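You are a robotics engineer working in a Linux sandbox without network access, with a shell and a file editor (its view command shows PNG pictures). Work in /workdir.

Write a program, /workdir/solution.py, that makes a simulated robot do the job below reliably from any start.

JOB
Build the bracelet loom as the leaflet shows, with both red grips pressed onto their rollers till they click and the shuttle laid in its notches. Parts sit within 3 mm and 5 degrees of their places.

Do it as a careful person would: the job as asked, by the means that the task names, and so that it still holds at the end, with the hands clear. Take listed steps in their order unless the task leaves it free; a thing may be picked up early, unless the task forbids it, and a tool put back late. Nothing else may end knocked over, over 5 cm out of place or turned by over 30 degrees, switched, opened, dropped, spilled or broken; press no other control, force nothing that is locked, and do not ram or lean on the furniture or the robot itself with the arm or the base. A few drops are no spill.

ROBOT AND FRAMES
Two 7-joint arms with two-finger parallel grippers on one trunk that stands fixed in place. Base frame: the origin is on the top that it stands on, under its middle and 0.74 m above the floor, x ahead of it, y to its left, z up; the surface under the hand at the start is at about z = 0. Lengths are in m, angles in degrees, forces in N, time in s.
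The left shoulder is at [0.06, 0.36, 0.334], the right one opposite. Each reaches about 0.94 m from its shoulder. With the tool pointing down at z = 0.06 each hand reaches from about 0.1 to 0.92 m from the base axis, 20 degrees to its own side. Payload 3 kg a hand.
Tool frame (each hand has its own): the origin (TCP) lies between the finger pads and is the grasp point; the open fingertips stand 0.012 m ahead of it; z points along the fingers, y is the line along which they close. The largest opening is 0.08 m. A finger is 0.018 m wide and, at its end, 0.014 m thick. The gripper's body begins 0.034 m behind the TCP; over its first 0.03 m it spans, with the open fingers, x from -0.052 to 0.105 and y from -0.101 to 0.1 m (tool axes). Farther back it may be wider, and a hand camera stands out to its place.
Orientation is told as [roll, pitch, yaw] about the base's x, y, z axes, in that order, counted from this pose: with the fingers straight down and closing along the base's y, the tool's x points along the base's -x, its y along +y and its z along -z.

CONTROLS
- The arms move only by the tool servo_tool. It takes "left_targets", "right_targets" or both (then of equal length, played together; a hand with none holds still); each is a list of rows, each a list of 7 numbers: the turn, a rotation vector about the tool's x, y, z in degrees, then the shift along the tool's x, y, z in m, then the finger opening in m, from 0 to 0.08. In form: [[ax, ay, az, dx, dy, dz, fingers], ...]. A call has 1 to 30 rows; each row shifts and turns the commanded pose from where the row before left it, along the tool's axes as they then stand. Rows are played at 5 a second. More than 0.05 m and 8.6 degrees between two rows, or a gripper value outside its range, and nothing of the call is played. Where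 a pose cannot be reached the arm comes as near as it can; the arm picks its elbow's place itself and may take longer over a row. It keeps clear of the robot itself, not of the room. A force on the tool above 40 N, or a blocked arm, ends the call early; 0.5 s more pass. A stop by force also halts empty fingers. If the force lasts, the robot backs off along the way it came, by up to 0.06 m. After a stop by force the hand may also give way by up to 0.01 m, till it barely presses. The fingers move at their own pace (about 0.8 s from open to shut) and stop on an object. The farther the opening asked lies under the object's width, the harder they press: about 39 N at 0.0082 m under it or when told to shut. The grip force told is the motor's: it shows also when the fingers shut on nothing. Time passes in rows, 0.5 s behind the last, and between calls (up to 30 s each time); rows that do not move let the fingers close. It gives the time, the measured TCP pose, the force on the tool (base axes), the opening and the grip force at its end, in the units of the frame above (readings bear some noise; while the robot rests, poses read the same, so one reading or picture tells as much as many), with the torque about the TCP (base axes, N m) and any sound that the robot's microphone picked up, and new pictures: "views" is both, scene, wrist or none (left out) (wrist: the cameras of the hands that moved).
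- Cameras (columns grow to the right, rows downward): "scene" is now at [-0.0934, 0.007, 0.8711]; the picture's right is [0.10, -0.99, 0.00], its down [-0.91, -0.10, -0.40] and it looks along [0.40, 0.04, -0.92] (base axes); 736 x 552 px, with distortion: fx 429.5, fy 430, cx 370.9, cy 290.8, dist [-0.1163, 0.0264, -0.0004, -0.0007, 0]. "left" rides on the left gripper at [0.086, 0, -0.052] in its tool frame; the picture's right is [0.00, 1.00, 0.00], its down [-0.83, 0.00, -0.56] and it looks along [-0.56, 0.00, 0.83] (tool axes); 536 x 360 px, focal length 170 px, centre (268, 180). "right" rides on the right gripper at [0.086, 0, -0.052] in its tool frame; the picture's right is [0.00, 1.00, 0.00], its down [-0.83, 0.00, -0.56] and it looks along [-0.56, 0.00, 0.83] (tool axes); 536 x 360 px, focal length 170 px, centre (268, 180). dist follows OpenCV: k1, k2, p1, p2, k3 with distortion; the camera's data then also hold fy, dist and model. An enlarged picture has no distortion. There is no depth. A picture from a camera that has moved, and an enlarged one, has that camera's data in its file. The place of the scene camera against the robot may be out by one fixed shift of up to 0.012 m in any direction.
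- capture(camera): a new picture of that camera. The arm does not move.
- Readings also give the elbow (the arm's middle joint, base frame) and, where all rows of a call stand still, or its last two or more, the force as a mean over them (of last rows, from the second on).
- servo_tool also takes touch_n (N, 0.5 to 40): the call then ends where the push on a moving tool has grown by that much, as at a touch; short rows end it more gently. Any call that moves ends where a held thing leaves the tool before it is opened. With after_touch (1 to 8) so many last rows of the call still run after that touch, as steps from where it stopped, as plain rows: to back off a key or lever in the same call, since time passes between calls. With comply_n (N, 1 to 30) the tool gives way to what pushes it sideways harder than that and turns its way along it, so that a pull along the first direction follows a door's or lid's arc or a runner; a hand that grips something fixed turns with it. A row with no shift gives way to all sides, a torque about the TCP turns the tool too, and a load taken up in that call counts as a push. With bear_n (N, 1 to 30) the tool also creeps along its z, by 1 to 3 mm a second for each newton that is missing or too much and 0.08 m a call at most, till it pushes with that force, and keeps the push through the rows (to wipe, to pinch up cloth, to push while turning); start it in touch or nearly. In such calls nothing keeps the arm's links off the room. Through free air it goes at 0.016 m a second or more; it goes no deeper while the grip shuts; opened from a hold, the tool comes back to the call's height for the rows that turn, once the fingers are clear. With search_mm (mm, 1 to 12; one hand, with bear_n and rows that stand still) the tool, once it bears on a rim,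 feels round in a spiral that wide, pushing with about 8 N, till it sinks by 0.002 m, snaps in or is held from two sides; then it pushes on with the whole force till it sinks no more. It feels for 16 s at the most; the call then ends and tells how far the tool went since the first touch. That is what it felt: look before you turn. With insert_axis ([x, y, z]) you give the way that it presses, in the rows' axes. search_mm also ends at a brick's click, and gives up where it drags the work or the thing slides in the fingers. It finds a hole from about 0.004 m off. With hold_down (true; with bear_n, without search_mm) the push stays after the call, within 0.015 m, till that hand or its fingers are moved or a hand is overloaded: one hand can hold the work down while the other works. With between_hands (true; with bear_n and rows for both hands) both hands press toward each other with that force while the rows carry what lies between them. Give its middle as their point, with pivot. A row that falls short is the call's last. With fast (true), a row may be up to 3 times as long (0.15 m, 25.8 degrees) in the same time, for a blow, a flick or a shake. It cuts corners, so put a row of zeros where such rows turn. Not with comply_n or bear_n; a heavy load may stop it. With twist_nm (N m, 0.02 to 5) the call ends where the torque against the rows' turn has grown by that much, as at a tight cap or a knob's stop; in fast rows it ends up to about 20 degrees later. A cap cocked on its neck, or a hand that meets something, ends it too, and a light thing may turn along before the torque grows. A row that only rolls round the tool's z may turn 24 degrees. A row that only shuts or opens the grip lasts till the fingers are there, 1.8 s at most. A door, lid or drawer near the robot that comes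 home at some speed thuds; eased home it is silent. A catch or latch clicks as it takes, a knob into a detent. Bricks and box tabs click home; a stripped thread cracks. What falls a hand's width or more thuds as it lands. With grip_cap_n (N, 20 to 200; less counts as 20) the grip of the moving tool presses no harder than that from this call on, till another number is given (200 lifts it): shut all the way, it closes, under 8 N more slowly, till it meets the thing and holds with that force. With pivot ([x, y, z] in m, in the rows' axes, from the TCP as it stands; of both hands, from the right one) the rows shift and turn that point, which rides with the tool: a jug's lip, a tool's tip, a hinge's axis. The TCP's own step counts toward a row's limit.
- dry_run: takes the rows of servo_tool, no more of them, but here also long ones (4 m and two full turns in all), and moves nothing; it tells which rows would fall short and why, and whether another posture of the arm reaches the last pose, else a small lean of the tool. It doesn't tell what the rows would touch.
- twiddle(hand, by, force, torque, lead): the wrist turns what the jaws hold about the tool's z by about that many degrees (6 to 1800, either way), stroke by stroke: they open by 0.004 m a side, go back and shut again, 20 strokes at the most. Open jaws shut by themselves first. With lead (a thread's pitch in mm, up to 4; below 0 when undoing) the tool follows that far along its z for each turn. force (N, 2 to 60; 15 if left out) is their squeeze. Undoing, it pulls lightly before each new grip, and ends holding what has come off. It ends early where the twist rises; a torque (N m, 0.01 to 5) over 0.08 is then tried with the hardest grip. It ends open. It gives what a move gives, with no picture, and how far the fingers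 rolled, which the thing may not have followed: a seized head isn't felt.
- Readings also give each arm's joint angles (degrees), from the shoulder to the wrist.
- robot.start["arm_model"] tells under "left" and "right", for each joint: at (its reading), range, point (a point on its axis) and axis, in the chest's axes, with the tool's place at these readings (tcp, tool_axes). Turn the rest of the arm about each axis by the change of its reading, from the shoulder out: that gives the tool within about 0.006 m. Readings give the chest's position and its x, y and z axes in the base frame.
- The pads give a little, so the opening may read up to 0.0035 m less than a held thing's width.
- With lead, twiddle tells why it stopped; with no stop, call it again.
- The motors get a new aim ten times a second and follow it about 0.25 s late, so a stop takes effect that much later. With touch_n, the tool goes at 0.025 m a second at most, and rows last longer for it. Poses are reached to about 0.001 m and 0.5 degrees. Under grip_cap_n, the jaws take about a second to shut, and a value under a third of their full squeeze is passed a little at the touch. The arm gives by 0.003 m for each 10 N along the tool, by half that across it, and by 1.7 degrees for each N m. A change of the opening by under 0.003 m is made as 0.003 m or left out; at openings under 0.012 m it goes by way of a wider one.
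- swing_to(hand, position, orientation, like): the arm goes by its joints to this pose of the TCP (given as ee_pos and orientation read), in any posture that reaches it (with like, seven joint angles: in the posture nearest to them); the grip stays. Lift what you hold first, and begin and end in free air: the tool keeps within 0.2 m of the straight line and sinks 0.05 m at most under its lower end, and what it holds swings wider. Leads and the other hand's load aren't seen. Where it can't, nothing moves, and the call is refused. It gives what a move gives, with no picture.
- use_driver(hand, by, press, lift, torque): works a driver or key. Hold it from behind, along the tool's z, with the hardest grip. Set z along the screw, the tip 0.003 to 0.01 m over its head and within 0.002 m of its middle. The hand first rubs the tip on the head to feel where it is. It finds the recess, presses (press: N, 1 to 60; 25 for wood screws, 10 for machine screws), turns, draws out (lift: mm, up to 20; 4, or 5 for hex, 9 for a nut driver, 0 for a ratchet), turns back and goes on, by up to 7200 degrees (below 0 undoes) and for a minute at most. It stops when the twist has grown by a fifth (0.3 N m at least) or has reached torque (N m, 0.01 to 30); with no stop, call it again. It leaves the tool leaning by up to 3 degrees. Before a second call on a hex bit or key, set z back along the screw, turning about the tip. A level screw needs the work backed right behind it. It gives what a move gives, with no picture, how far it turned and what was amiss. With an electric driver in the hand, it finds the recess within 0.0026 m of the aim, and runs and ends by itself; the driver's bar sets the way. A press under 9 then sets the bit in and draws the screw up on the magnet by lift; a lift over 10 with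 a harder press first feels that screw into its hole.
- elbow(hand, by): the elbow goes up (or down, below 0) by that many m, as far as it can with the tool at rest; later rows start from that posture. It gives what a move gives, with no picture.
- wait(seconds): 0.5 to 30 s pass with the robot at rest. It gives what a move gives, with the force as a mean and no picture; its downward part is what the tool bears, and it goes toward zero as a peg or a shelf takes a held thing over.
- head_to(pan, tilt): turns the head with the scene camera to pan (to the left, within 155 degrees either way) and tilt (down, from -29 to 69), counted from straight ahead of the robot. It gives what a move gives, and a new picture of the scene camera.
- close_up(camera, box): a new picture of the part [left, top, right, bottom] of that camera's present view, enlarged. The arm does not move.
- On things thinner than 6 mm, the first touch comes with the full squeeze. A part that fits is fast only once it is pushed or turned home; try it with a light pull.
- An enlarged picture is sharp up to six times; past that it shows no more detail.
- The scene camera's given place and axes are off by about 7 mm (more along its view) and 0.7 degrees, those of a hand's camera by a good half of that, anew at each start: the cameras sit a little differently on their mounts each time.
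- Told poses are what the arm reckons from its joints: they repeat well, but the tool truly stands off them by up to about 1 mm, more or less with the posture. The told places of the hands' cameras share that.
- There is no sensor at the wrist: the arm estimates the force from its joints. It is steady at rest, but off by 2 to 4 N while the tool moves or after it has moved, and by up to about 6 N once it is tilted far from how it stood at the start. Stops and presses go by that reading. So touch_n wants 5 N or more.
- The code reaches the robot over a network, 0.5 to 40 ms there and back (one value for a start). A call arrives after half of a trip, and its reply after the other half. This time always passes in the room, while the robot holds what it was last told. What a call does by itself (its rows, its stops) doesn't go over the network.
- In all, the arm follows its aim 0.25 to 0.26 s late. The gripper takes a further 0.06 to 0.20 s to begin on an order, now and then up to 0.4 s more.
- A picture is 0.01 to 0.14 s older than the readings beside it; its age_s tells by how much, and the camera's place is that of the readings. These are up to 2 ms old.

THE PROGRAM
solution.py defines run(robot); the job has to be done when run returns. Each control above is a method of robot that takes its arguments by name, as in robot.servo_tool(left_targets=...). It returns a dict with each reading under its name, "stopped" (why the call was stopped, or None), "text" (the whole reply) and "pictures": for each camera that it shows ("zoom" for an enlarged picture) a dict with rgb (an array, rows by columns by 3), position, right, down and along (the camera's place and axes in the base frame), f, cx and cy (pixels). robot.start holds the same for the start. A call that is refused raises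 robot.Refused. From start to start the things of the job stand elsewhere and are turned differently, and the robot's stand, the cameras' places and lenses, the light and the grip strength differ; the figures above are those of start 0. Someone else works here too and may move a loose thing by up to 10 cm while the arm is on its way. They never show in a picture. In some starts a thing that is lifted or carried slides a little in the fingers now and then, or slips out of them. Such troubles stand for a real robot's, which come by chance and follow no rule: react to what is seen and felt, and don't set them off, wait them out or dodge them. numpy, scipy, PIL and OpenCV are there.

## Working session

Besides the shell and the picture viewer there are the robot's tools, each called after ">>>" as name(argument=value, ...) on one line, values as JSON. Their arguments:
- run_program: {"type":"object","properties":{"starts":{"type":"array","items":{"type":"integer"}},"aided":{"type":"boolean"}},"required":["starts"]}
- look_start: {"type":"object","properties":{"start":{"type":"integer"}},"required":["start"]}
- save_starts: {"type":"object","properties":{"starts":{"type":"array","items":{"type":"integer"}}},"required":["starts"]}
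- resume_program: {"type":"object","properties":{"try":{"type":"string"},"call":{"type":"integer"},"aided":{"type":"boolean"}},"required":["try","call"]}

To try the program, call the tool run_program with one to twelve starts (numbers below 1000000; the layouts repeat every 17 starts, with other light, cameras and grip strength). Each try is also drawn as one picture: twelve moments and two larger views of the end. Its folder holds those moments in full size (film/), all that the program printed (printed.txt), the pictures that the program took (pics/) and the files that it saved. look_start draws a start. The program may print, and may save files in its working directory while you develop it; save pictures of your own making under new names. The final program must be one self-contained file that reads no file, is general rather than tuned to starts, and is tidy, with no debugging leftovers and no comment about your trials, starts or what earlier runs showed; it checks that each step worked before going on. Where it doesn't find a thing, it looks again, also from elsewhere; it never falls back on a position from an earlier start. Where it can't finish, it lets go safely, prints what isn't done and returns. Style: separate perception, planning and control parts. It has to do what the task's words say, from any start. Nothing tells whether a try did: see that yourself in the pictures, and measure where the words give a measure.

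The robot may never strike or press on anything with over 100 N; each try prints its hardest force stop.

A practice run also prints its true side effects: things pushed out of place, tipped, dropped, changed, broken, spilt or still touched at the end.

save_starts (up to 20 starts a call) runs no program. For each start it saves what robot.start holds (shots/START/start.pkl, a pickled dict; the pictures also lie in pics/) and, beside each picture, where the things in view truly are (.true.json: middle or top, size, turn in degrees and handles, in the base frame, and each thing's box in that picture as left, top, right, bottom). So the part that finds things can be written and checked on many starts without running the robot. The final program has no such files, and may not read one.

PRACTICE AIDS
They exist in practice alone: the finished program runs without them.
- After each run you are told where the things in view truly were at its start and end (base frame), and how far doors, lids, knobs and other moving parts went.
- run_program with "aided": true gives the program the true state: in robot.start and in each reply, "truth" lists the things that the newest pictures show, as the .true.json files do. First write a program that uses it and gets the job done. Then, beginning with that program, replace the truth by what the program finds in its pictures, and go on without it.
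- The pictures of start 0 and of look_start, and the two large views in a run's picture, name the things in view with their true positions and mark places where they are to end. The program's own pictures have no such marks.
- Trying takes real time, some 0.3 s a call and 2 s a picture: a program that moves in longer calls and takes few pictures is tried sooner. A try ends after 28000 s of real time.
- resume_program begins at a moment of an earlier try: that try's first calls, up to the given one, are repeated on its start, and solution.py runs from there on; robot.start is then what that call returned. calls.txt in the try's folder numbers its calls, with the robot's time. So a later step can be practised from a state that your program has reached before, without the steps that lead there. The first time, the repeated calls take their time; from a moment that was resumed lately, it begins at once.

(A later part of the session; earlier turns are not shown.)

View /tmp/a.png

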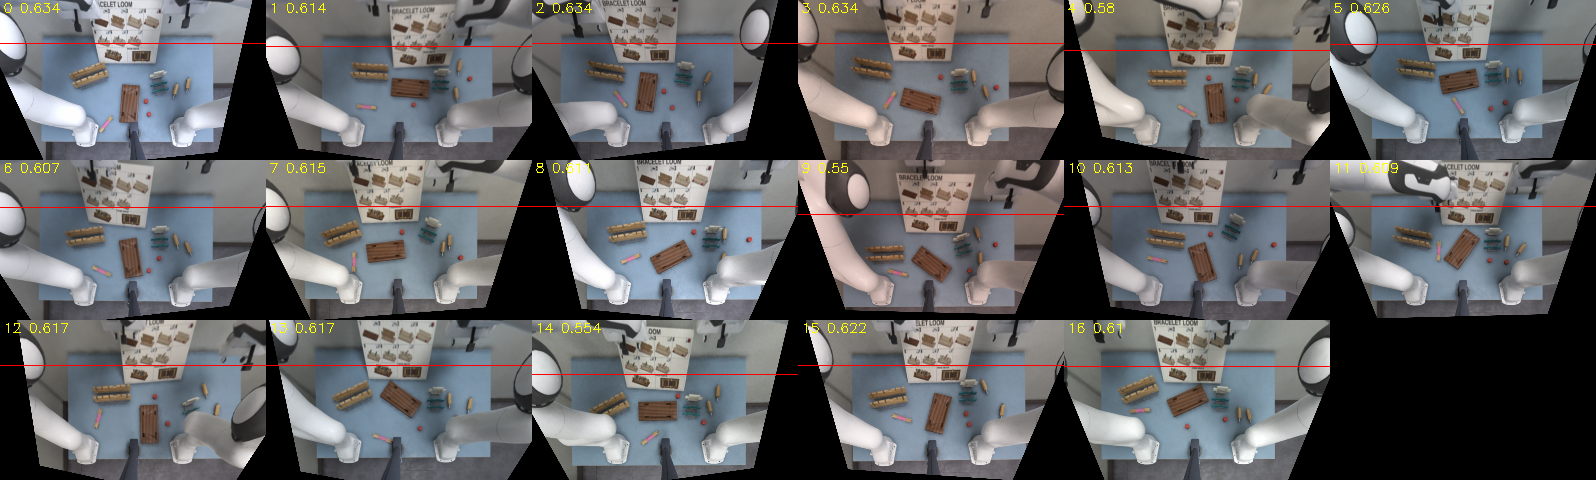

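```bash
cd /workdir && wc -l dev/p*.py && cat mk.sh && cat dev/sub.py && cat dev/p5_job.py
```

```text
   171 dev/p0_geometry.py
   205 dev/p1_models.py
    99 dev/p1b_robot.py
   411 dev/p2_perception.py
   181 dev/p2b_world.py
   611 dev/p3_planning.py
   645 dev/p4_control.py
   188 dev/p5_job.py
  2511 total
#!/bin/bash
# mk.sh [extra files]: dev build
cd /workdir; cat $(python -c "import glob;print(' '.join(sorted(glob.glob('dev/p[0-9]*.py'))))") "$@" > solution.py; python -c "import ast;ast.parse(open('solution.py').read())"; wc -l solution.py
def sub(p,*pairs):
    import glob
    p,=glob.glob('/workdir/dev/'+p+'*.py'); s=open(p).read()
    for a,b in zip(pairs[::2],pairs[1::2]):
        assert s.count(a)==1,(p,a,s.count(a))
        s=s.replace(a,b)
    open(p,'w').write(s)
def block(p,start,end,new):
    import glob
    p,=glob.glob('/workdir/dev/'+p+'*.py'); s=open(p).read()
    assert s.count(start)==1,(start,s.count(start))
    i=s.index(start); j=s.index(end,i+1) if end else len(s)
    open(p,'w').write(s[:i]+new+s[j:])


# ======================================================================================
# The job
# ======================================================================================

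class Builder:
    """Works through the leaflet, always doing what is due by what it last saw."""

    def __init__(self, robot):
        self.rig, self.world = Rig(robot), World()
        self.arms = Arms(self.rig, self.world)
        self.eyes = Lookout(self.rig, self.arms, self.world)
        self.hands = Hands(self.rig, self.arms, self.eyes, self.world)
        self.site, self.slides = None, 0

    def choose_site(self):
        world = self.world
        small = [part for part in world.loose() if not part.kind.rest]
        things = world.solids(world.base, *small, *world.loose(SIDE))
        sites = list(plan_sites(things, [(part.shape, part.local) for part in small], world.base.local))
        for site in sites:
            for grip, seat in zip(world.loose(GRIP), seats_of(GRIP)):
                rooms = rooms_among(things + loom_solids(site.end, seats_before(seat)))
                route = plan_route(rooms, all_holds(rooms, GRIP, grip.local), seat, site.end)
                site.cost += (route.cost if route else DEAD_END_COST) / 2
        self.site = cheapest(sites)
        log("sites", [(round(site.cost, 1), tw(inverse(site.start) @ site.end)) for site in sites])
        world.base.local = self.site.start

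    def set_aside(self, rooms, kind, holds):
        seat = seats_of(kind)[0]
        loom = loom_solids(self.site.end, seats_before(seat))
        onward = all_holds(rooms_among(loom), kind, self.site.end @ seat.pose, seat.entry(self.site.end))
        return plan_staging(rooms, kind, holds, onward, loom)

    def deliver(self, hand, seats):
        """Brings the part in a hand a step nearer to one of the seats, or else sets it aside."""
        world, rooms, kind = self.world, self.arms.rooms(), self.world.held(hand).kind
        holds = [Hold(hand, world.grasp(hand), None, 0)] if self.eyes.measure_hold(hand) else []
        route = cheapest(plan_route(rooms, holds, seat, world.base.local) for seat in seats if seat.kind is kind)
        route = route or self.set_aside(rooms, kind, holds)
        log("deliver", kind.name, hand, route and (round(float(route.cost), 1), "lean", round(lean(route.place.tool)) if route.place else None, "stage" * (route.stage is not None)))
        if not route:
            self.hands.let_go(hand)
        elif route.handover:
            self.hands.hand_over(hand, route.handover)
        elif route.stage is not None:
            self.hands.put_down(hand, route.place, route.stage)
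        else:
            self.hands.insert(hand, route.seat, route.place)

    def fit_next(self, seats):
        """Takes the part that suits one of the seats best, bearing in mind what is then left."""
        world, kind, routes = self.world, seats[0].kind, {}
        for part in world.loose(kind):
            rooms = self.arms.rooms(part)
            holds = all_holds(rooms, kind, part.local)
            routes |= {(part, seat): plan_route(rooms, holds, seat, world.base.local) for seat in seats}

        def cost_with_rest(pair):
            rest = [route.cost if route else 2 * DEAD_END_COST
                    for other, route in routes.items() if not set(other) & set(pair)]
            return routes[pair].cost + 0.9 * min(rest, default=0)

        if not any(routes.values()):
            raise Setback(f"no {kind.name} can be taken")
        part, seat = min((pair for pair in routes if routes[pair]), key=cost_with_rest)
        hold = routes[part, seat].first
        log("=====", seat.name, hold.hand, round(routes[part, seat].cost, 1), "lean", round(lean(hold.station.tool)))
        self.hands.take(part, hold)
        self.deliver(hold.hand, [seat])

    def awkward_part(self):
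        """A small part that would be hard to get at once the loom has grown beside it, or None."""
        world = self.world
        for part in (part for part in world.loose() if not part.kind.rest):
            seats = seats_of(part.kind)
            built_in = [other for seat in seats_before(seats[0]) for other in world.loose(seat.kind)]
            then = world.solids(part, world.base, *built_in) + loom_solids(self.site.end, seats_before(seats[-1]))
            now, later = (taking_cost(things, part.kind, part.local) for things in (world.solids(part), then))
            log("awkward", part.kind.name, round(now, 1), round(later, 1))
            if later > now + REGRASP_COST:
                return part
        return None

    def clear_away(self, part):
        rooms = self.arms.rooms(part)
        route = self.set_aside(rooms, part.kind, all_holds(rooms, part.kind, part.local))
        if not route:
            raise Setback(f"the {part.kind.name} cannot be moved out of the way")
        log("===== clear", part.kind.name)
        self.hands.take(part, route.first)
        self.deliver(route.first.hand, [])

    def slide_loom(self):
        world, end, options = self.world, self.site.end, []
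        for part in world.loose():
            if not part.kind.rest and in_the_way([(part.shape, part.local)], world.base.local, end):
                return self.clear_away(part)
        rooms = self.arms.rooms(world.base, *world.seated())
        for side in world.seated(SIDE):
            route = plan_carry(rooms, SIDE, all_holds(rooms, SIDE, side.pose()), end @ side.local)
            options += [(route, side)] if route else []
        log("===== slide")
        self.slides += 1
        if options:
            route, side = min(options, key=lambda option: option[0].cost)
            self.hands.slide_loom(side, route, end)

    def press_home(self, grip):
        seat = self.world.base.local @ grip.seat.pose
        plan = next(plan_squeezes(self.arms.rooms(), grip.pose(), seat), None)
        if not plan:
            raise Setback(f"the hands cannot get at the {grip.seat.name}")
        log("===== squeeze", grip.seat.name, round(plan.cost, 1))
        self.hands.squeeze(grip, plan)

    def check_all(self):
        """Looks the finished loom over from several sides."""
        world = self.world
        views = self.eyes.views_of(padded(BASE.shape, moved(world.base.local, 0.04 * UP), 0.04), (0, 0))
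        self.arms.park()
        for part in world.seated():
            self.eyes.inspect(part, views)

    def advance(self):
        """Does the next thing that is due; returns False when nothing is left."""
        world = self.world
        if not world.base:
            self.arms.park()
            self.eyes.calibrate()
            self.eyes.anchor_scene_camera()
        self.eyes.survey()
        if not self.site or not world.seated() and separation(world.base.local, self.site.start)[0] > 0.01:
            self.choose_site()
        checkpoint(self)
        holders = [hand for hand in HANDS if world.held(hand)]
        waiting = [part for part in world.seated() if part.awaits_click()]
        seats = world.due_seats()
        off_site = SLIDE / 3 < separation(world.base.local, self.site.end)[0] < 1.3 * SLIDE
        if holders:
            self.deliver(holders[0], seats)
        elif waiting:
            self.press_home(waiting[0])
        elif not seats:
            self.check_all()
            return False
        elif not world.seated() and (part := self.awkward_part()):
            self.clear_away(part)
        elif seats[0].kind is ROLLER and off_site and self.slides < 3:
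            self.slide_loom()
        else:
            self.fit_next(seats)
        return True

    def recover(self):
        """Gets the hands clear after a setback."""
        rig, world = self.rig, self.world
        rig.rest()
        for hand in HANDS:
            if self.hands.is_empty(hand):
                if world.held(hand):
                    world.forget(world.held(hand))
            elif not world.held(hand) and rig.finger_aims[hand] == 0:
                rig.fingers(hand, min(WIDEST, rig.opening(hand) + 0.012))
            self.arms.rise(hand, 0.16, touch_n=2 * TOUCH)

    def build(self):
        for hand in HANDS:
            self.arms.rise(hand, 0.36)
        setbacks = 0
        for _ in range(60):
            try:
                if not self.advance():
                    return
            except Setback as setback:
                print(f"Setback: {setback}"[:90])
                log("SETBACK", setback)
                setbacks += 1
                if setbacks > 7:
                    break
                self.recover()
        print("Not done:", ", ".join(seat.name for seat in self.world.open_seats()))


def run(robot):
    Builder(robot).build()
```

```bash
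cd /workdir && cat dev/p4_control.py
```

```text
# ======================================================================================
# Control
# ======================================================================================

STRIDE = 0.03
TOUCH = 7
FIRMEST = 30
HOME = 1.8 * MM
CONVINCING = 0.45
SEARCH_PLACES = ((0.3, -0.5), (0.15, -0.15), (0.42, -0.2), (0.15, 0.15), (0.42, 0.2), (0.3, 0.5))


class Rig:
    """The robot's controls in terms of poses, with its latest readings."""

    def __init__(self, robot):
        self.robot, self.reading = robot, robot.start
        self.aims = {hand: self.tool(hand) for hand in HANDS}
        self.clicks = 0
        self.finger_aims = {hand: min(WIDEST, self.opening(hand)) for hand in HANDS}

    def tool(self, hand):
        rotation = Rotation.from_euler("xyz", self.reading[f"{hand}_orientation"], degrees=True)
        return make_pose(rotation.as_matrix(), self.reading[f"{hand}_ee_pos"]) @ FINGERS_DOWN

    def joints(self, hand):
        return np.array(self.reading[f"{hand}_joint angles"])

    def opening(self, hand):
        return self.reading[f"{hand}_finger_gap"]

    def force(self, hand):
        return np.array(self.reading[f"{hand}_force"])

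    def state(self):
        return RobotState(*({hand: read(hand) for hand in HANDS}
                            for read in (self.joints, self.tool, self.opening)))

    def _call(self, control, **arguments):
        try:
            reply = getattr(self.robot, control)(**arguments)
        except self.robot.Refused as refusal:
            raise Setback(f"{control} was refused: {refusal}") from refusal
        if "left_ee_pos" in reply:
            self.reading = reply
        self.clicks += any(word in str(reply.get("heard")) for word in ("snap", "click"))
        return reply

    def picture(self, camera, window=None):
        if window is None:
            return self._call("capture", camera=camera)["pictures"][camera]
        return self._call("close_up", camera=camera, box=window)["pictures"]["zoom"]

    def rest(self):
        self._call("wait", seconds=0.5)

    def _rows(self, hand, poses):
        twists = [to_twist(inverse(a) @ b) for a, b in itertools.pairwise([self.aims[hand], *poses])]
        return [[*np.degrees(twist[3:]).tolist(), *twist[:3].tolist(), float(self.finger_aims[hand])]
                for twist in twists]

    def _steps(self, hand, poses, stride):
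        steps = []
        for start, end in itertools.pairwise([self.aims[hand], *poses]):
            distance, angle = separation(start, end)
            count = 1 + int(max(distance / stride, angle / 7))
            steps += [between(start, end, (k + 1) / count) for k in range(count)]
        return steps

    def play(self, hand, *poses, stride=STRIDE, **options):
        """Moves a tool in straight lines through poses; returns why it stopped early, if it did."""
        steps = self._steps(hand, poses, stride)
        for first in range(0, len(steps), 30):
            rows = {f"{hand}_targets": self._rows(hand, steps[first:first + 30])}
            stopped = self._call("servo_tool", **rows, **options)["stopped"]
            strayed = separation(self.tool(hand), steps[first:first + 30][-1])[0] > 0.012
            if stopped or strayed or "bear_n" in options:
                self.aims[hand] = self.tool(hand)
            else:
                self.aims[hand] = steps[first:first + 30][-1]
            if stopped or strayed and "bear_n" not in options:
                return stopped or "out of reach"
        return None

    def nudge(self, offsets, count=1):
        """Shifts both tools at once in a number of rows and lets them come to rest."""
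        rows = {}
        for hand, offset in offsets.items():
            steps = [moved(self.aims[hand], offset * min(1, k / count)) for k in range(1, count + 3)]
            rows[f"{hand}_targets"], self.aims[hand] = self._rows(hand, steps), steps[-1]
        stopped = self._call("servo_tool", **rows)["stopped"]
        if stopped:
            self.aims = self.state().tools
        return stopped

    def glide(self, hand, *poses, **options):
        """Moves through free air."""
        stopped = self.play(hand, *poses, **options)
        if stopped:
            raise Snag(f"the {hand} hand was stopped: {stopped}")

    def settle(self, hand, pose):
        """Brings a tool to rest at a pose in free air, as exactly as the joints allow."""
        self.glide(hand, pose, pose, pose)
        for _ in range(2):
            distance, angle = separation(self.tool(hand), pose)
            if distance < 1.0 * MM and angle < 0.6:
                break
            self.aims[hand] = between(self.aims[hand], self.tool(hand), 0.6)
            self.glide(hand, pose, pose)

    def fingers(self, hand, opening):
        """Opens or shuts the fingers and waits until they stand still."""
        if opening == self.finger_aims[hand]:
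            return
        self.finger_aims[hand] = opening
        for _ in range(3):
            before = self.opening(hand)
            self.play(hand, self.aims[hand], self.aims[hand])
            if min(abs(self.opening(hand) - width) for width in (before, opening)) < 0.5 * MM:
                return

    def swing(self, hand, joints):
        """Turns the joints evenly to a posture; where that is refused, leads the tool the same way."""
        tool = joint_frames(hand, joints)[-1]
        angles = Rotation.from_matrix((tool @ FINGERS_DOWN)[:3, :3]).as_euler("xyz", degrees=True)
        try:
            reply = self._call("swing_to", hand=hand, position=tool[:3, 3].tolist(),
                               orientation=angles.tolist(), like=joints.tolist())
        except Setback:
            count = int(np.abs(joints - self.joints(hand)).max() / 6) + 3
            way = np.linspace(self.joints(hand), joints, count)[1:]
            self.glide(hand, *(joint_frames(hand, step)[-1] for step in way))
            return
        self.aims[hand] = self.tool(hand) if reply["stopped"] else tool
        if reply["stopped"]:
            raise Snag(f"the {hand} arm was stopped: {reply['stopped']}")


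class Arms:
    """Moves the arms about without touching anything."""

    def __init__(self, rig, world):
        self.rig, self.world = rig, world

    def things(self, hand, *without):
        tools = self.rig.state().tools
        return [(body.shape, body.pose(tools))
                for body in self.world.bodies(self.world.held(hand), *without)]

    def room(self, hand, *without, other_joints=None):
        """The room of an arm, with the other arm where it is now unless its joints are given."""
        other = OTHER[hand]
        other_joints = self.rig.joints(other) if other_joints is None else other_joints
        return Room(hand, self.things(hand, *without), other_joints, self.rig.opening(other))

    def rooms(self, *without):
        """The room of each arm while the other one is parked."""
        return rooms_among(self.world.solids(*without), self.world.snags)

    def _way(self, hand, joints, other_joints, effort):
        rig, part = self.rig, self.world.held(hand)
        if np.abs(rig.joints(hand) - joints).max() < (8 if joints is PARKED else 0.5):
            return []
        load = [(part.shape, self.world.in_hand(hand))] if part else []
        room = self.room(hand, other_joints=other_joints)
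        return room.path(rig.joints(hand), joints, rig.opening(hand), load, effort)

    def _swings(self, goals):
        """Swings that bring the arms to their goals one after the other, in either order; or None."""
        for effort, order in itertools.product((1, 2, 3), itertools.permutations(goals)):
            joints, swings = dict(self.rig.state().joints), []
            for hand in order:
                way = self._way(hand, goals[hand], joints[OTHER[hand]], effort)
                if way is None:
                    break
                joints[hand] = goals[hand]
                swings += [(hand, stop) for stop in way]
            else:
                return swings
        return None

    def travel(self, goals):
        """Brings one arm or both to their postures."""
        swings = self._swings(goals)
        if swings is None and any(joints is not PARKED for joints in goals.values()):
            self.park()
            swings = self._swings(goals)
        if swings is None:
            raise Snag("the arms have no clear way")
        for hand, joints in swings:
            self.rig.swing(hand, joints)

    def send(self, hand, joints):
        """Brings one arm to a posture, with the other one out of its way."""
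        self.travel({OTHER[hand]: PARKED, hand: joints})

    def park(self):
        self.travel({hand: PARKED for hand in HANDS})

    def rise(self, hand, height, **options):
        tool = self.rig.aims[hand]
        if tool[2, 3] < height:
            self.rig.play(hand, moved(tool, UP * (height - tool[2, 3])), **options)


class Lookout:
    """Takes pictures and keeps the world up to date with them."""

    def __init__(self, rig, arms, world):
        self.rig, self.arms, self.world = rig, arms, world
        self.pictures = dict(rig.reading["pictures"])
        self.casts = {camera: table_chroma(shot["rgb"]) for camera, shot in self.pictures.items()}
        self.mounts = {camera: Correction() for camera in self.pictures}

    def view(self, camera, points=None):
        """A new picture, enlarged round some points if they are given."""
        window, state, mount = None, self.rig.state(), self.mounts[camera]
        if points is not None:
            pose = told_pose(self.pictures[camera], camera, state) @ mount.local
            window = window_round(self.pictures[camera], apply(inverse(pose), points))
        return View(self.rig.picture(camera, window), camera, mount, self.casts[camera], state)

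    def views_of(self, points, asides, hands=HANDS):
        """Pictures of some points from each hand's camera, from one side for each aside."""
        views = []
        for hand in hands:
            for joints in plan_looks(self.arms.rooms()[hand], points.mean(axis=0), asides):
                if not self.world.held(hand):
                    self.arms.send(hand, joints)
                    self.rig.rest()
                    views.append(self.view(hand, points))
        return views

    def find_leaflet(self, view):
        search = ColourSearch(view, LEAFLET, [])
        hits = [search.best_turn(view.project(np.array([x, y, 0.13])), 35, np.eye(4), (-98, -90, -82))
                for x in (0.5, 0.6) for y in np.linspace(-0.3, 0.3, 5)]
        boards = [Body(LEAFLET.shape, pose) for _, pose in hits]
        for board in boards:
            fit([view], [board], {board: (20, 20, 6, 0.5, 0.5, 5)}, reaches=COARSE + FINE[:1])
        return max(boards, key=lambda board: agreement([view], [board]))

    def calibrate(self):
        """Finds the base, and from its edges how each camera sits on its mount."""
        world, scene = self.world, self.view("scene")
        for mount in self.mounts.values():
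            mount.local = np.eye(4)
        hits = ColourSearch(scene, BASE, []).candidates()
        if not hits:
            raise Setback("the base is not in view")
        world.furniture = [self.find_leaflet(scene), Body(UNSURVEYED, np.eye(4))]
        base = Body(BASE.shape, hits[0][1])
        around = padded(BASE.shape, base.local, 0.035)
        views = self.views_of(around, (-0.12, 0.12, 0))
        self.arms.park()
        spreads = {base: (20, 20, 0.01, 0.01, 0.01, 5), **{self.mounts[h]: HAND_MOUNT for h in HANDS}}
        fit(views, [base], spreads, reaches=(30 * MM, *COARSE, *FINE[:2]))
        fit(views, [base], {**spreads, **{view.play: ARM_PLAY for view in views}})
        scene = self.view("scene", around)
        _, seen = ColourSearch(scene, BASE, []).slide(base.local, int(0.045 * scene.scale(around[0])))
        scene.mount.local = inverse(scene.told) @ moved(scene.pose(), (base.local - seen)[:3, 3])
        fit([scene], [base], {scene.mount: SCENE_MOUNT})
        scores = [agreement([view], [base]) for view in views + [scene]]
        log("cal", np.array(scores), tw(base.local), {c: tw(m.local) for c, m in self.mounts.items()})
        if len(views) < 4 or min(scores) < CONVINCING:
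            raise Setback("the cameras do not agree on the base")
        world.base, world.furniture = base, [self.find_leaflet(self.view("scene"))]

    def anchor_scene_camera(self):
        """Trues the scene camera on the outermost parts, as the hands' cameras have them."""
        world, anchors = self.world, [self.world.base]
        self.scan("scene")
        for hand, outermost in zip(HANDS, (max, min)) if world.loose() else ():
            part = outermost(world.loose(), key=lambda part: part.local[1, 3])
            if self.views_of(padded(part.shape, part.local, 0.02), (0,), [hand]):
                self.confirm(part, hand)
                anchors.append(part)
        self.arms.park()
        views = [self.view("scene", padded(body.shape, body.local, 0.02)) for body in anchors]
        spreads = {self.mounts["scene"]: SCENE_MOUNT} | dict.fromkeys(anchors, (0.3,) * 6)
        fit(views, anchors, spreads, world.bodies(), COARSE[1:] + FINE)
        log("anchored", tw(self.mounts["scene"].local), agreement(views, anchors, world.bodies()))
        world.parts, world.rests = [], []

    def find_loom(self):
        """Makes sure of where the loom stands; returns a view of it."""
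        world, known = self.world, self.world.base.local

        def trial(pose, reaches):
            view, world.base.local = self.view("scene", padded(BASE.shape, pose, 0.06)), pose
            return world.fit_loom([view], reaches), world.base.local, view

        trials = [trial(known, FINE)]
        if trials[0][0] < 0.7:
            for _, pose in ColourSearch(self.view("scene"), BASE, world.loose()).candidates(0.2)[:1]:
                trials += [trial(pose @ twin, COARSE + FINE) for twin in BASE.twins]
        score, pose, view = max(trials, key=lambda found: found[0] + 0.1 * (found is trials[0]))
        log("scene loom", [round(float(t[0]), 2) for t in trials], tw(inverse(known) @ pose))
        world.base.local = levelled(pose if score > CONVINCING else known)
        return view

    def inspect(self, part, views=()):
        """Checks that a part sits in its seat, in doubt from more sides; if not, it is loose again."""
        world, seat = self.world, part.seat
        score, pose = world.fit_seated(views, part) if views else (0, None)
        if views: log("INSPECT", seat.name, [v.camera for v in views], round(score, 2), tw(inverse(world.base.local @ seat.pose) @ pose))
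        show(views, [part], world)
        if score < CONVINCING or not sits_in(seat, inverse(world.base.local) @ pose):
            views = self.views_of(padded(part.shape, part.pose(), 0.04), (0, 0))
            self.arms.park()
            score, pose = world.fit_seated(views, part)
            log("EXAMINE", seat.name, round(score, 2), tw(inverse(world.base.local @ seat.pose) @ pose))
< truncated lines 316-371 >
...re, 2), tw(inverse(part.local) @ nearest_twin(kind, other_pose, part.local)))
            if other_score > score + 0.1:
                score, pose = other_score, nearest_twin(kind, other_pose, part.local)
        part.local = pose
        show([view], [part], world)
        if score < CONVINCING:
            world.forget(part)
            raise Setback(f"the {kind.name} is not where it was")

    def measure_hold(self, hand, views=None):
        """Measures how a part sits in a hand; False if the pictures do not show it there."""
        world, part = self.world, self.world.held(hand)
        views = views or [self.view(hand, padded(part.shape, part.pose(self.rig.state().tools), 0.025))]
        score = world.fit_held(views, hand)
        show(views, [part, world.base, *world.seated()], world)
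        return score > CONVINCING

    def measure_loom(self, cameras, points=None):
        """Measures where the loom stands, as the first camera has it; returns the views."""
        world, known = self.world, self.world.base.local
        views = [self.view(camera, points) for camera in cameras]
        for reaches in (FINE, COARSE + FINE):
            score = world.fit_loom(views, reaches)
            log("loom", round(score, 2), "base", tw(inverse(levelled(known)) @ world.base.local), "play", tw(views[-1].play.local))
            if score > CONVINCING:
                return views
            world.base.local = known
        raise Setback("the loom is not where it was")


class Hands:
    """What the hands do with the parts."""

    def __init__(self, rig, arms, eyes, world):
        self.rig, self.arms, self.eyes, self.world = rig, arms, eyes, world

    def is_empty(self, hand):
        return self.rig.opening(hand) < 2.5 * MM

    @contextlib.contextmanager
    def _working_at(self, stations):
        """Notes the hands' stations if the work there meets a snag, unless a part has slipped out."""
        try:
            yield
        except Snag:
            if not any(self.world.held(hand) and self.is_empty(hand) for hand in HANDS):
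                self.world.snags += [(hand, station.tool) for hand, station in stations.items()]
            raise

    def _close_on(self, hand, tool, width):
        """Goes the last stretch to a tool pose and shuts the fingers on something of a width."""
        rig = self.rig
        if not rig.play(hand, tool, touch_n=TOUCH):
            rig.settle(hand, tool)
        elif separation(rig.tool(hand), tool)[0] > 1.5 * MM:
            raise Snag(f"the {hand} hand touched something on its way in")
        miss = to_twist(inverse(tool) @ rig.tool(hand)) * (1, 0, 1, 0, 1, 0)
        rig.fingers(hand, 0)
        if abs(rig.opening(hand) + MM - width) > 3.5 * MM:
            raise Snag(f"the {hand} fingers did not close on the part")
        return tool @ from_twist(miss)

    def _release(self, hand, opening, aside=0.0):
        rig = self.rig
        rig.fingers(hand, opening)
        rig.glide(hand, *(raised(rig.aims[hand], height, aside) for height in (0.014, HOVER)), stride=0.015)

    def take(self, part, hold):
        rig, hand, grasp, aside = self.rig, hold.hand, hold.grasp, hold.station.aside
        with self._working_at({hand: hold.station}):
            rig.fingers(hand, hold.station.opening)
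            self.arms.send(hand, hold.station.hover_joints)
            rig.rest()
            for height in (0.035, 0.033):
                self.eyes.confirm(part, hand)
                distance, angle = separation(part.local @ grasp.pose, hold.station.tool)
                if distance > 7 * MM or angle > 7:
                    raise Setback(f"the {part.kind.name} has been moved")
                rig.settle(hand, raised(part.local @ grasp.pose, height, aside))
            tool = self._close_on(hand, part.local @ grasp.pose, grasp.width)
            aim = rig.aims[hand]
            if rig.play(hand, raised(aim, 0.02, aside), touch_n=2 * TOUCH):
                rig.play(hand, aim, touch_n=TOUCH)
                raise Snag(f"the {part.kind.name} does not come along")
            self.world.grab(hand, part, inverse(tool) @ part.local, grasp.width)
            rig.glide(hand, raised(aim, HOVER, aside), stride=0.012)

    def put_down(self, hand, station, pose):
        rig = self.rig
        with self._working_at({hand: station}):
            self.arms.send(hand, station.hover_joints)
            rig.rest()
            self.eyes.measure_hold(hand)
            part = self.world.held(hand)
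            tool = self._tool_for(hand, pose, station)
            rig.settle(hand, moved(tool, 0.012 * UP))
            rig.play(hand, moved(rig.aims[hand], -0.02 * UP), stride=MM, touch_n=TOUCH)
            log("put", tw(inverse(tool) @ rig.tool(hand)))
            self.world.lay(part, pose)
            self._release(hand, station.opening, station.aside)

    def let_go(self, hand):
        """Lays whatever a hand holds on a free spot of the table, by touch alone."""
        rig, part = self.rig, self.world.held(hand)
        joints = plan_let_go(self.arms.rooms()[hand], part.shape.radius)
        if joints is None:
            raise Setback(f"there is no room to put the {part.kind.name} down")
        self.arms.send(hand, joints)
        rig.play(hand, moved(rig.aims[hand], -rig.aims[hand][2, 3] * UP), stride=3 * MM, touch_n=TOUCH)
        self.world.forget(part)
        self._release(hand, WIDEST)

    def hand_over(self, giver, plan):
        rig, world, taker, part = self.rig, self.world, OTHER[giver], self.world.held(giver)
        planned = world.in_hand(giver)
        rig.fingers(taker, min(WIDEST, plan.grasp.width + HANDOVER_SPARE))
        self.arms.travel(plan.postures)
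        rig.rest()
        seen = self.eyes.measure_hold(giver)
        if not seen or separation(planned @ plan.grasp.pose, world.in_hand(giver) @ plan.grasp.pose)[0] > 4 * MM:
            raise Setback(f"the {part.kind.name} has slid in the fingers")
        pose, leaver = part.pose(rig.state().tools), taker
        try:
            tool = self._close_on(taker, pose @ plan.grasp.pose, plan.grasp.width)
            world.grab(taker, part, inverse(tool) @ pose, plan.grasp.width)
            leaver = giver
        finally:
            rig.fingers(leaver, rig.finger_aims[leaver] or min(WIDEST, rig.opening(leaver) + HANDOVER_SPARE))
            rig.play(leaver, rig.aims[leaver] @ shift(z=-HANDOVER_STROKE), stride=0.012)

    def _tool_for(self, hand, pose, station):
        """The tool pose that puts the held part at a pose, if that is still near the planned one."""
        in_hand, kind = self.world.in_hand(hand), self.world.held(hand).kind
        tool = nearest_twin(kind, pose, station.tool @ in_hand) @ inverse(in_hand)
        distance, angle = separation(tool, station.tool)
        if distance > 7 * MM or angle > 4:
            raise Setback(f"the {kind.name} has slid in the fingers or its place has moved")
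        return tool

    def _watcher(self, hand, seat, station):
        """A posture in which the other hand's camera watches the work, else the parked one."""
        loom = self.world.base.local
        rooms = [self.arms.room(OTHER[hand], self.world.held(hand), other_joints=joints)
                 for joints in (station.joints, station.hover_joints)]
        outside = -seat.depth * seat.way_in(loom)
        points = apply(loom @ seat.pose, seat.kind.shape.probes) + outside
        joints = plan_watch(rooms, points, moved(station.tool, outside))
        return PARKED if joints is None else joints

    def _poise(self, hand, seat, station, cameras):
        """Lines the held part up just outside its seat; returns the tool's pose once it is in."""
        rig, world, part = self.rig, self.world, self.world.held(hand)
        for clearance in (0.012, 0.003, 0.002):
            poses = world.base.local @ seat.pose, part.pose(rig.state().tools)
            points = np.vstack([padded(part.shape, pose, 0.03) for pose in poses])
            if not self.eyes.measure_hold(hand, self.eyes.measure_loom(cameras, points)):
                raise Setback(f"the {part.kind.name} is not seen in the hand")
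            tool = self._tool_for(hand, world.base.local @ seat.pose, station)
            outside = moved(tool, -(seat.depth + clearance) * seat.way_in(world.base.local))
            if separation(rig.aims[hand], outside)[0] > 5 * MM:
                rig.glide(hand, outside, touch_n=1.5 * TOUCH)
            rig.settle(hand, outside)
        return tool

    def _feel_in(self, hand, tool):
        """Lowers the held part until it bears, feeling for the way in; True if it got home."""
        rig = self.rig

        def left():
            return rig.tool(hand)[2, 3] - tool[2, 3]

        for _ in range(3):
            before = left()
            rig.play(hand, moved(rig.aims[hand], -(before + 3.5 * MM) * UP), stride=2 * MM, touch_n=TOUCH)
            log("felt", round(left() * 1000, 2), tw(inverse(tool) @ rig.tool(hand)))
            if left() > HOME and not self.is_empty(hand):
                rig.play(hand, rig.aims[hand], rig.aims[hand], bear_n=10, search_mm=3,
                         insert_axis=(-rig.aims[hand][2, :3]).tolist())
                log("searched", round(left() * 1000, 2), tw(inverse(tool) @ rig.tool(hand)))
            if left() < HOME or left() > before - MM or self.is_empty(hand):
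                break
        return left() < HOME

    def _slip_on(self, hand, seat, tool, cameras):
        """Slides a held grip onto its axle; True if it went on rather than shoved the loom."""
        rig, world, loom = self.rig, self.world, self.world.base.local
        direction = seat.way_in(loom)
        stroke = (tool - rig.tool(hand))[:3, 3] @ direction - 1.5 * MM
        rig.play(hand, moved(rig.aims[hand], stroke * direction), stride=2 * MM, touch_n=TOUCH)
        self.eyes.measure_loom(cameras, padded(GRIP.shape, loom @ seat.pose, 0.05))
        miss = world.held(hand).pose(rig.state().tools) - world.base.local @ seat.pose
        log("slipped", miss[:3, 3] @ loom[:3, :3] * 1000)
        return np.linalg.norm(miss[:3, 3]) < 4.5 * MM

    def insert(self, hand, seat, station):
        rig, world, part = self.rig, self.world, self.world.held(hand)
        watcher, is_in = self._watcher(hand, seat, station), False
        cameras = [hand] if watcher is PARKED else [hand, OTHER[hand]]
        with self._working_at({hand: station}):
            rig.fingers(OTHER[hand], WIDEST)
            self.arms.travel({hand: station.hover_joints, OTHER[hand]: watcher})
            rig.rest()
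            tool = self._poise(hand, seat, station, cameras)
            outside = moved(rig.aims[hand], -0.01 * seat.way_in(world.base.local))
            try:
                is_in = self._slip_on(hand, seat, tool, cameras) if seat.kind is GRIP else self._feel_in(hand, tool)
            finally:
                if not is_in:
                    rig.play(hand, outside, touch_n=2 * TOUCH)
            if not is_in:
                raise Snag(f"the {seat.name} does not go in")
        world.lay(part, world.base.local @ seat.pose)
        self._release(hand, station.opening)
        rig.rest()
        self.eyes.inspect(part, self.eyes.measure_loom(cameras, padded(part.shape, part.pose(), 0.03)))

    def squeeze(self, grip, plan):
        """Presses a grip home with one hand while the other bears against the axle's far end."""
        rig, world, loom, ready = self.rig, self.world, self.world.base.local, {}
        roller = padded(ROLLER.shape, loom @ grip.seat.pose @ inverse(GRIP_ON_ROLLER), 0.05)
        with self._working_at(plan.stations):
            for hand in HANDS:
                rig.fingers(hand, 0)
            self.arms.travel({hand: station.hover_joints for hand, station in plan.stations.items()})
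            rig.rest()
            for hand, station in plan.stations.items():
                self.eyes.measure_loom([hand, OTHER[hand]], roller)
                ready[hand] = world.base.local @ inverse(loom) @ station.tool
            for hand in HANDS:
                rig.glide(hand, moved(ready[hand], 0.05 * UP), ready[hand], touch_n=TOUCH)
                rig.settle(hand, ready[hand])
            grip.clicked = self._press_together(ready, plan.directions)
            rig.nudge({hand: HOVER * UP for hand in HANDS}, 5)
            world.lay(grip, world.base.local @ grip.seat.pose)
            if not grip.clicked:
                raise Snag(f"the {grip.seat.name} did not click")

    def _press_together(self, starts, directions):
        """Closes both hands in evenly, until there is a click, and draws them back; True if it came."""
        rig = self.rig
        clicks, aims, stride = rig.clicks, dict(rig.aims), STAND_OFF - MM
        for _ in range(25):
            gone = {hand: (rig.tool(hand) - starts[hand])[:3, 3] for hand in HANDS}
            closed = np.mean([gone[hand] @ directions[hand] for hand in HANDS])
            stopped = rig.nudge({hand: stride * direction + 0.5 * (closed * direction - gone[hand])
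                                 for hand, direction in directions.items()})
            force, stride = -np.mean([rig.force(hand) @ directions[hand] for hand in HANDS]), MM
            log("squeeze", round(closed * 1000, 1), round(force, 1), [(gone[h] @ self.world.base.local[:3, :3] * 1000).round(1).tolist() for h in HANDS])
            if rig.clicks > clicks or stopped or force > FIRMEST:
                break
        rig.nudge({hand: (aims[hand] - rig.aims[hand])[:3, 3] + closed * direction
                   for hand, direction in directions.items()}, 5)
        rig.nudge({hand: (aims[hand] - rig.aims[hand])[:3, 3] for hand in HANDS}, 3)
        return rig.clicks > clicks

    def slide_loom(self, side, route, end):
        """Takes the loom by a side and slides it over the table to a pose."""
        rig, world, hold = self.rig, self.world, route.first
        hand, held_at = hold.hand, side.local @ hold.grasp.pose
        with self._working_at({hand: hold.station}):
            rig.fingers(hand, hold.station.opening)
            self.arms.send(hand, hold.station.hover_joints)
            rig.rest()
            self.eyes.measure_loom([hand])
            rig.glide(hand, moved(world.base.local @ held_at, 0.04 * UP))
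            self._close_on(hand, world.base.local @ held_at, hold.grasp.width)
            start, before = levelled(world.base.local), rig.tool(hand)
            steps = [moved(between(start, end, share) @ inverse(start) @ rig.aims[hand], MM * UP)
                     for share in np.linspace(0, 1, 25)]
            stopped = rig.play(hand, *steps, touch_n=3 * TOUCH)
            rig.play(hand, moved(rig.aims[hand], -4 * MM * UP), stride=MM, touch_n=TOUCH)
            world.base.local = levelled(rig.tool(hand) @ inverse(before) @ start)
            self._release(hand, route.place.opening)
            if stopped:
                raise Snag("the loom does not slide")
```

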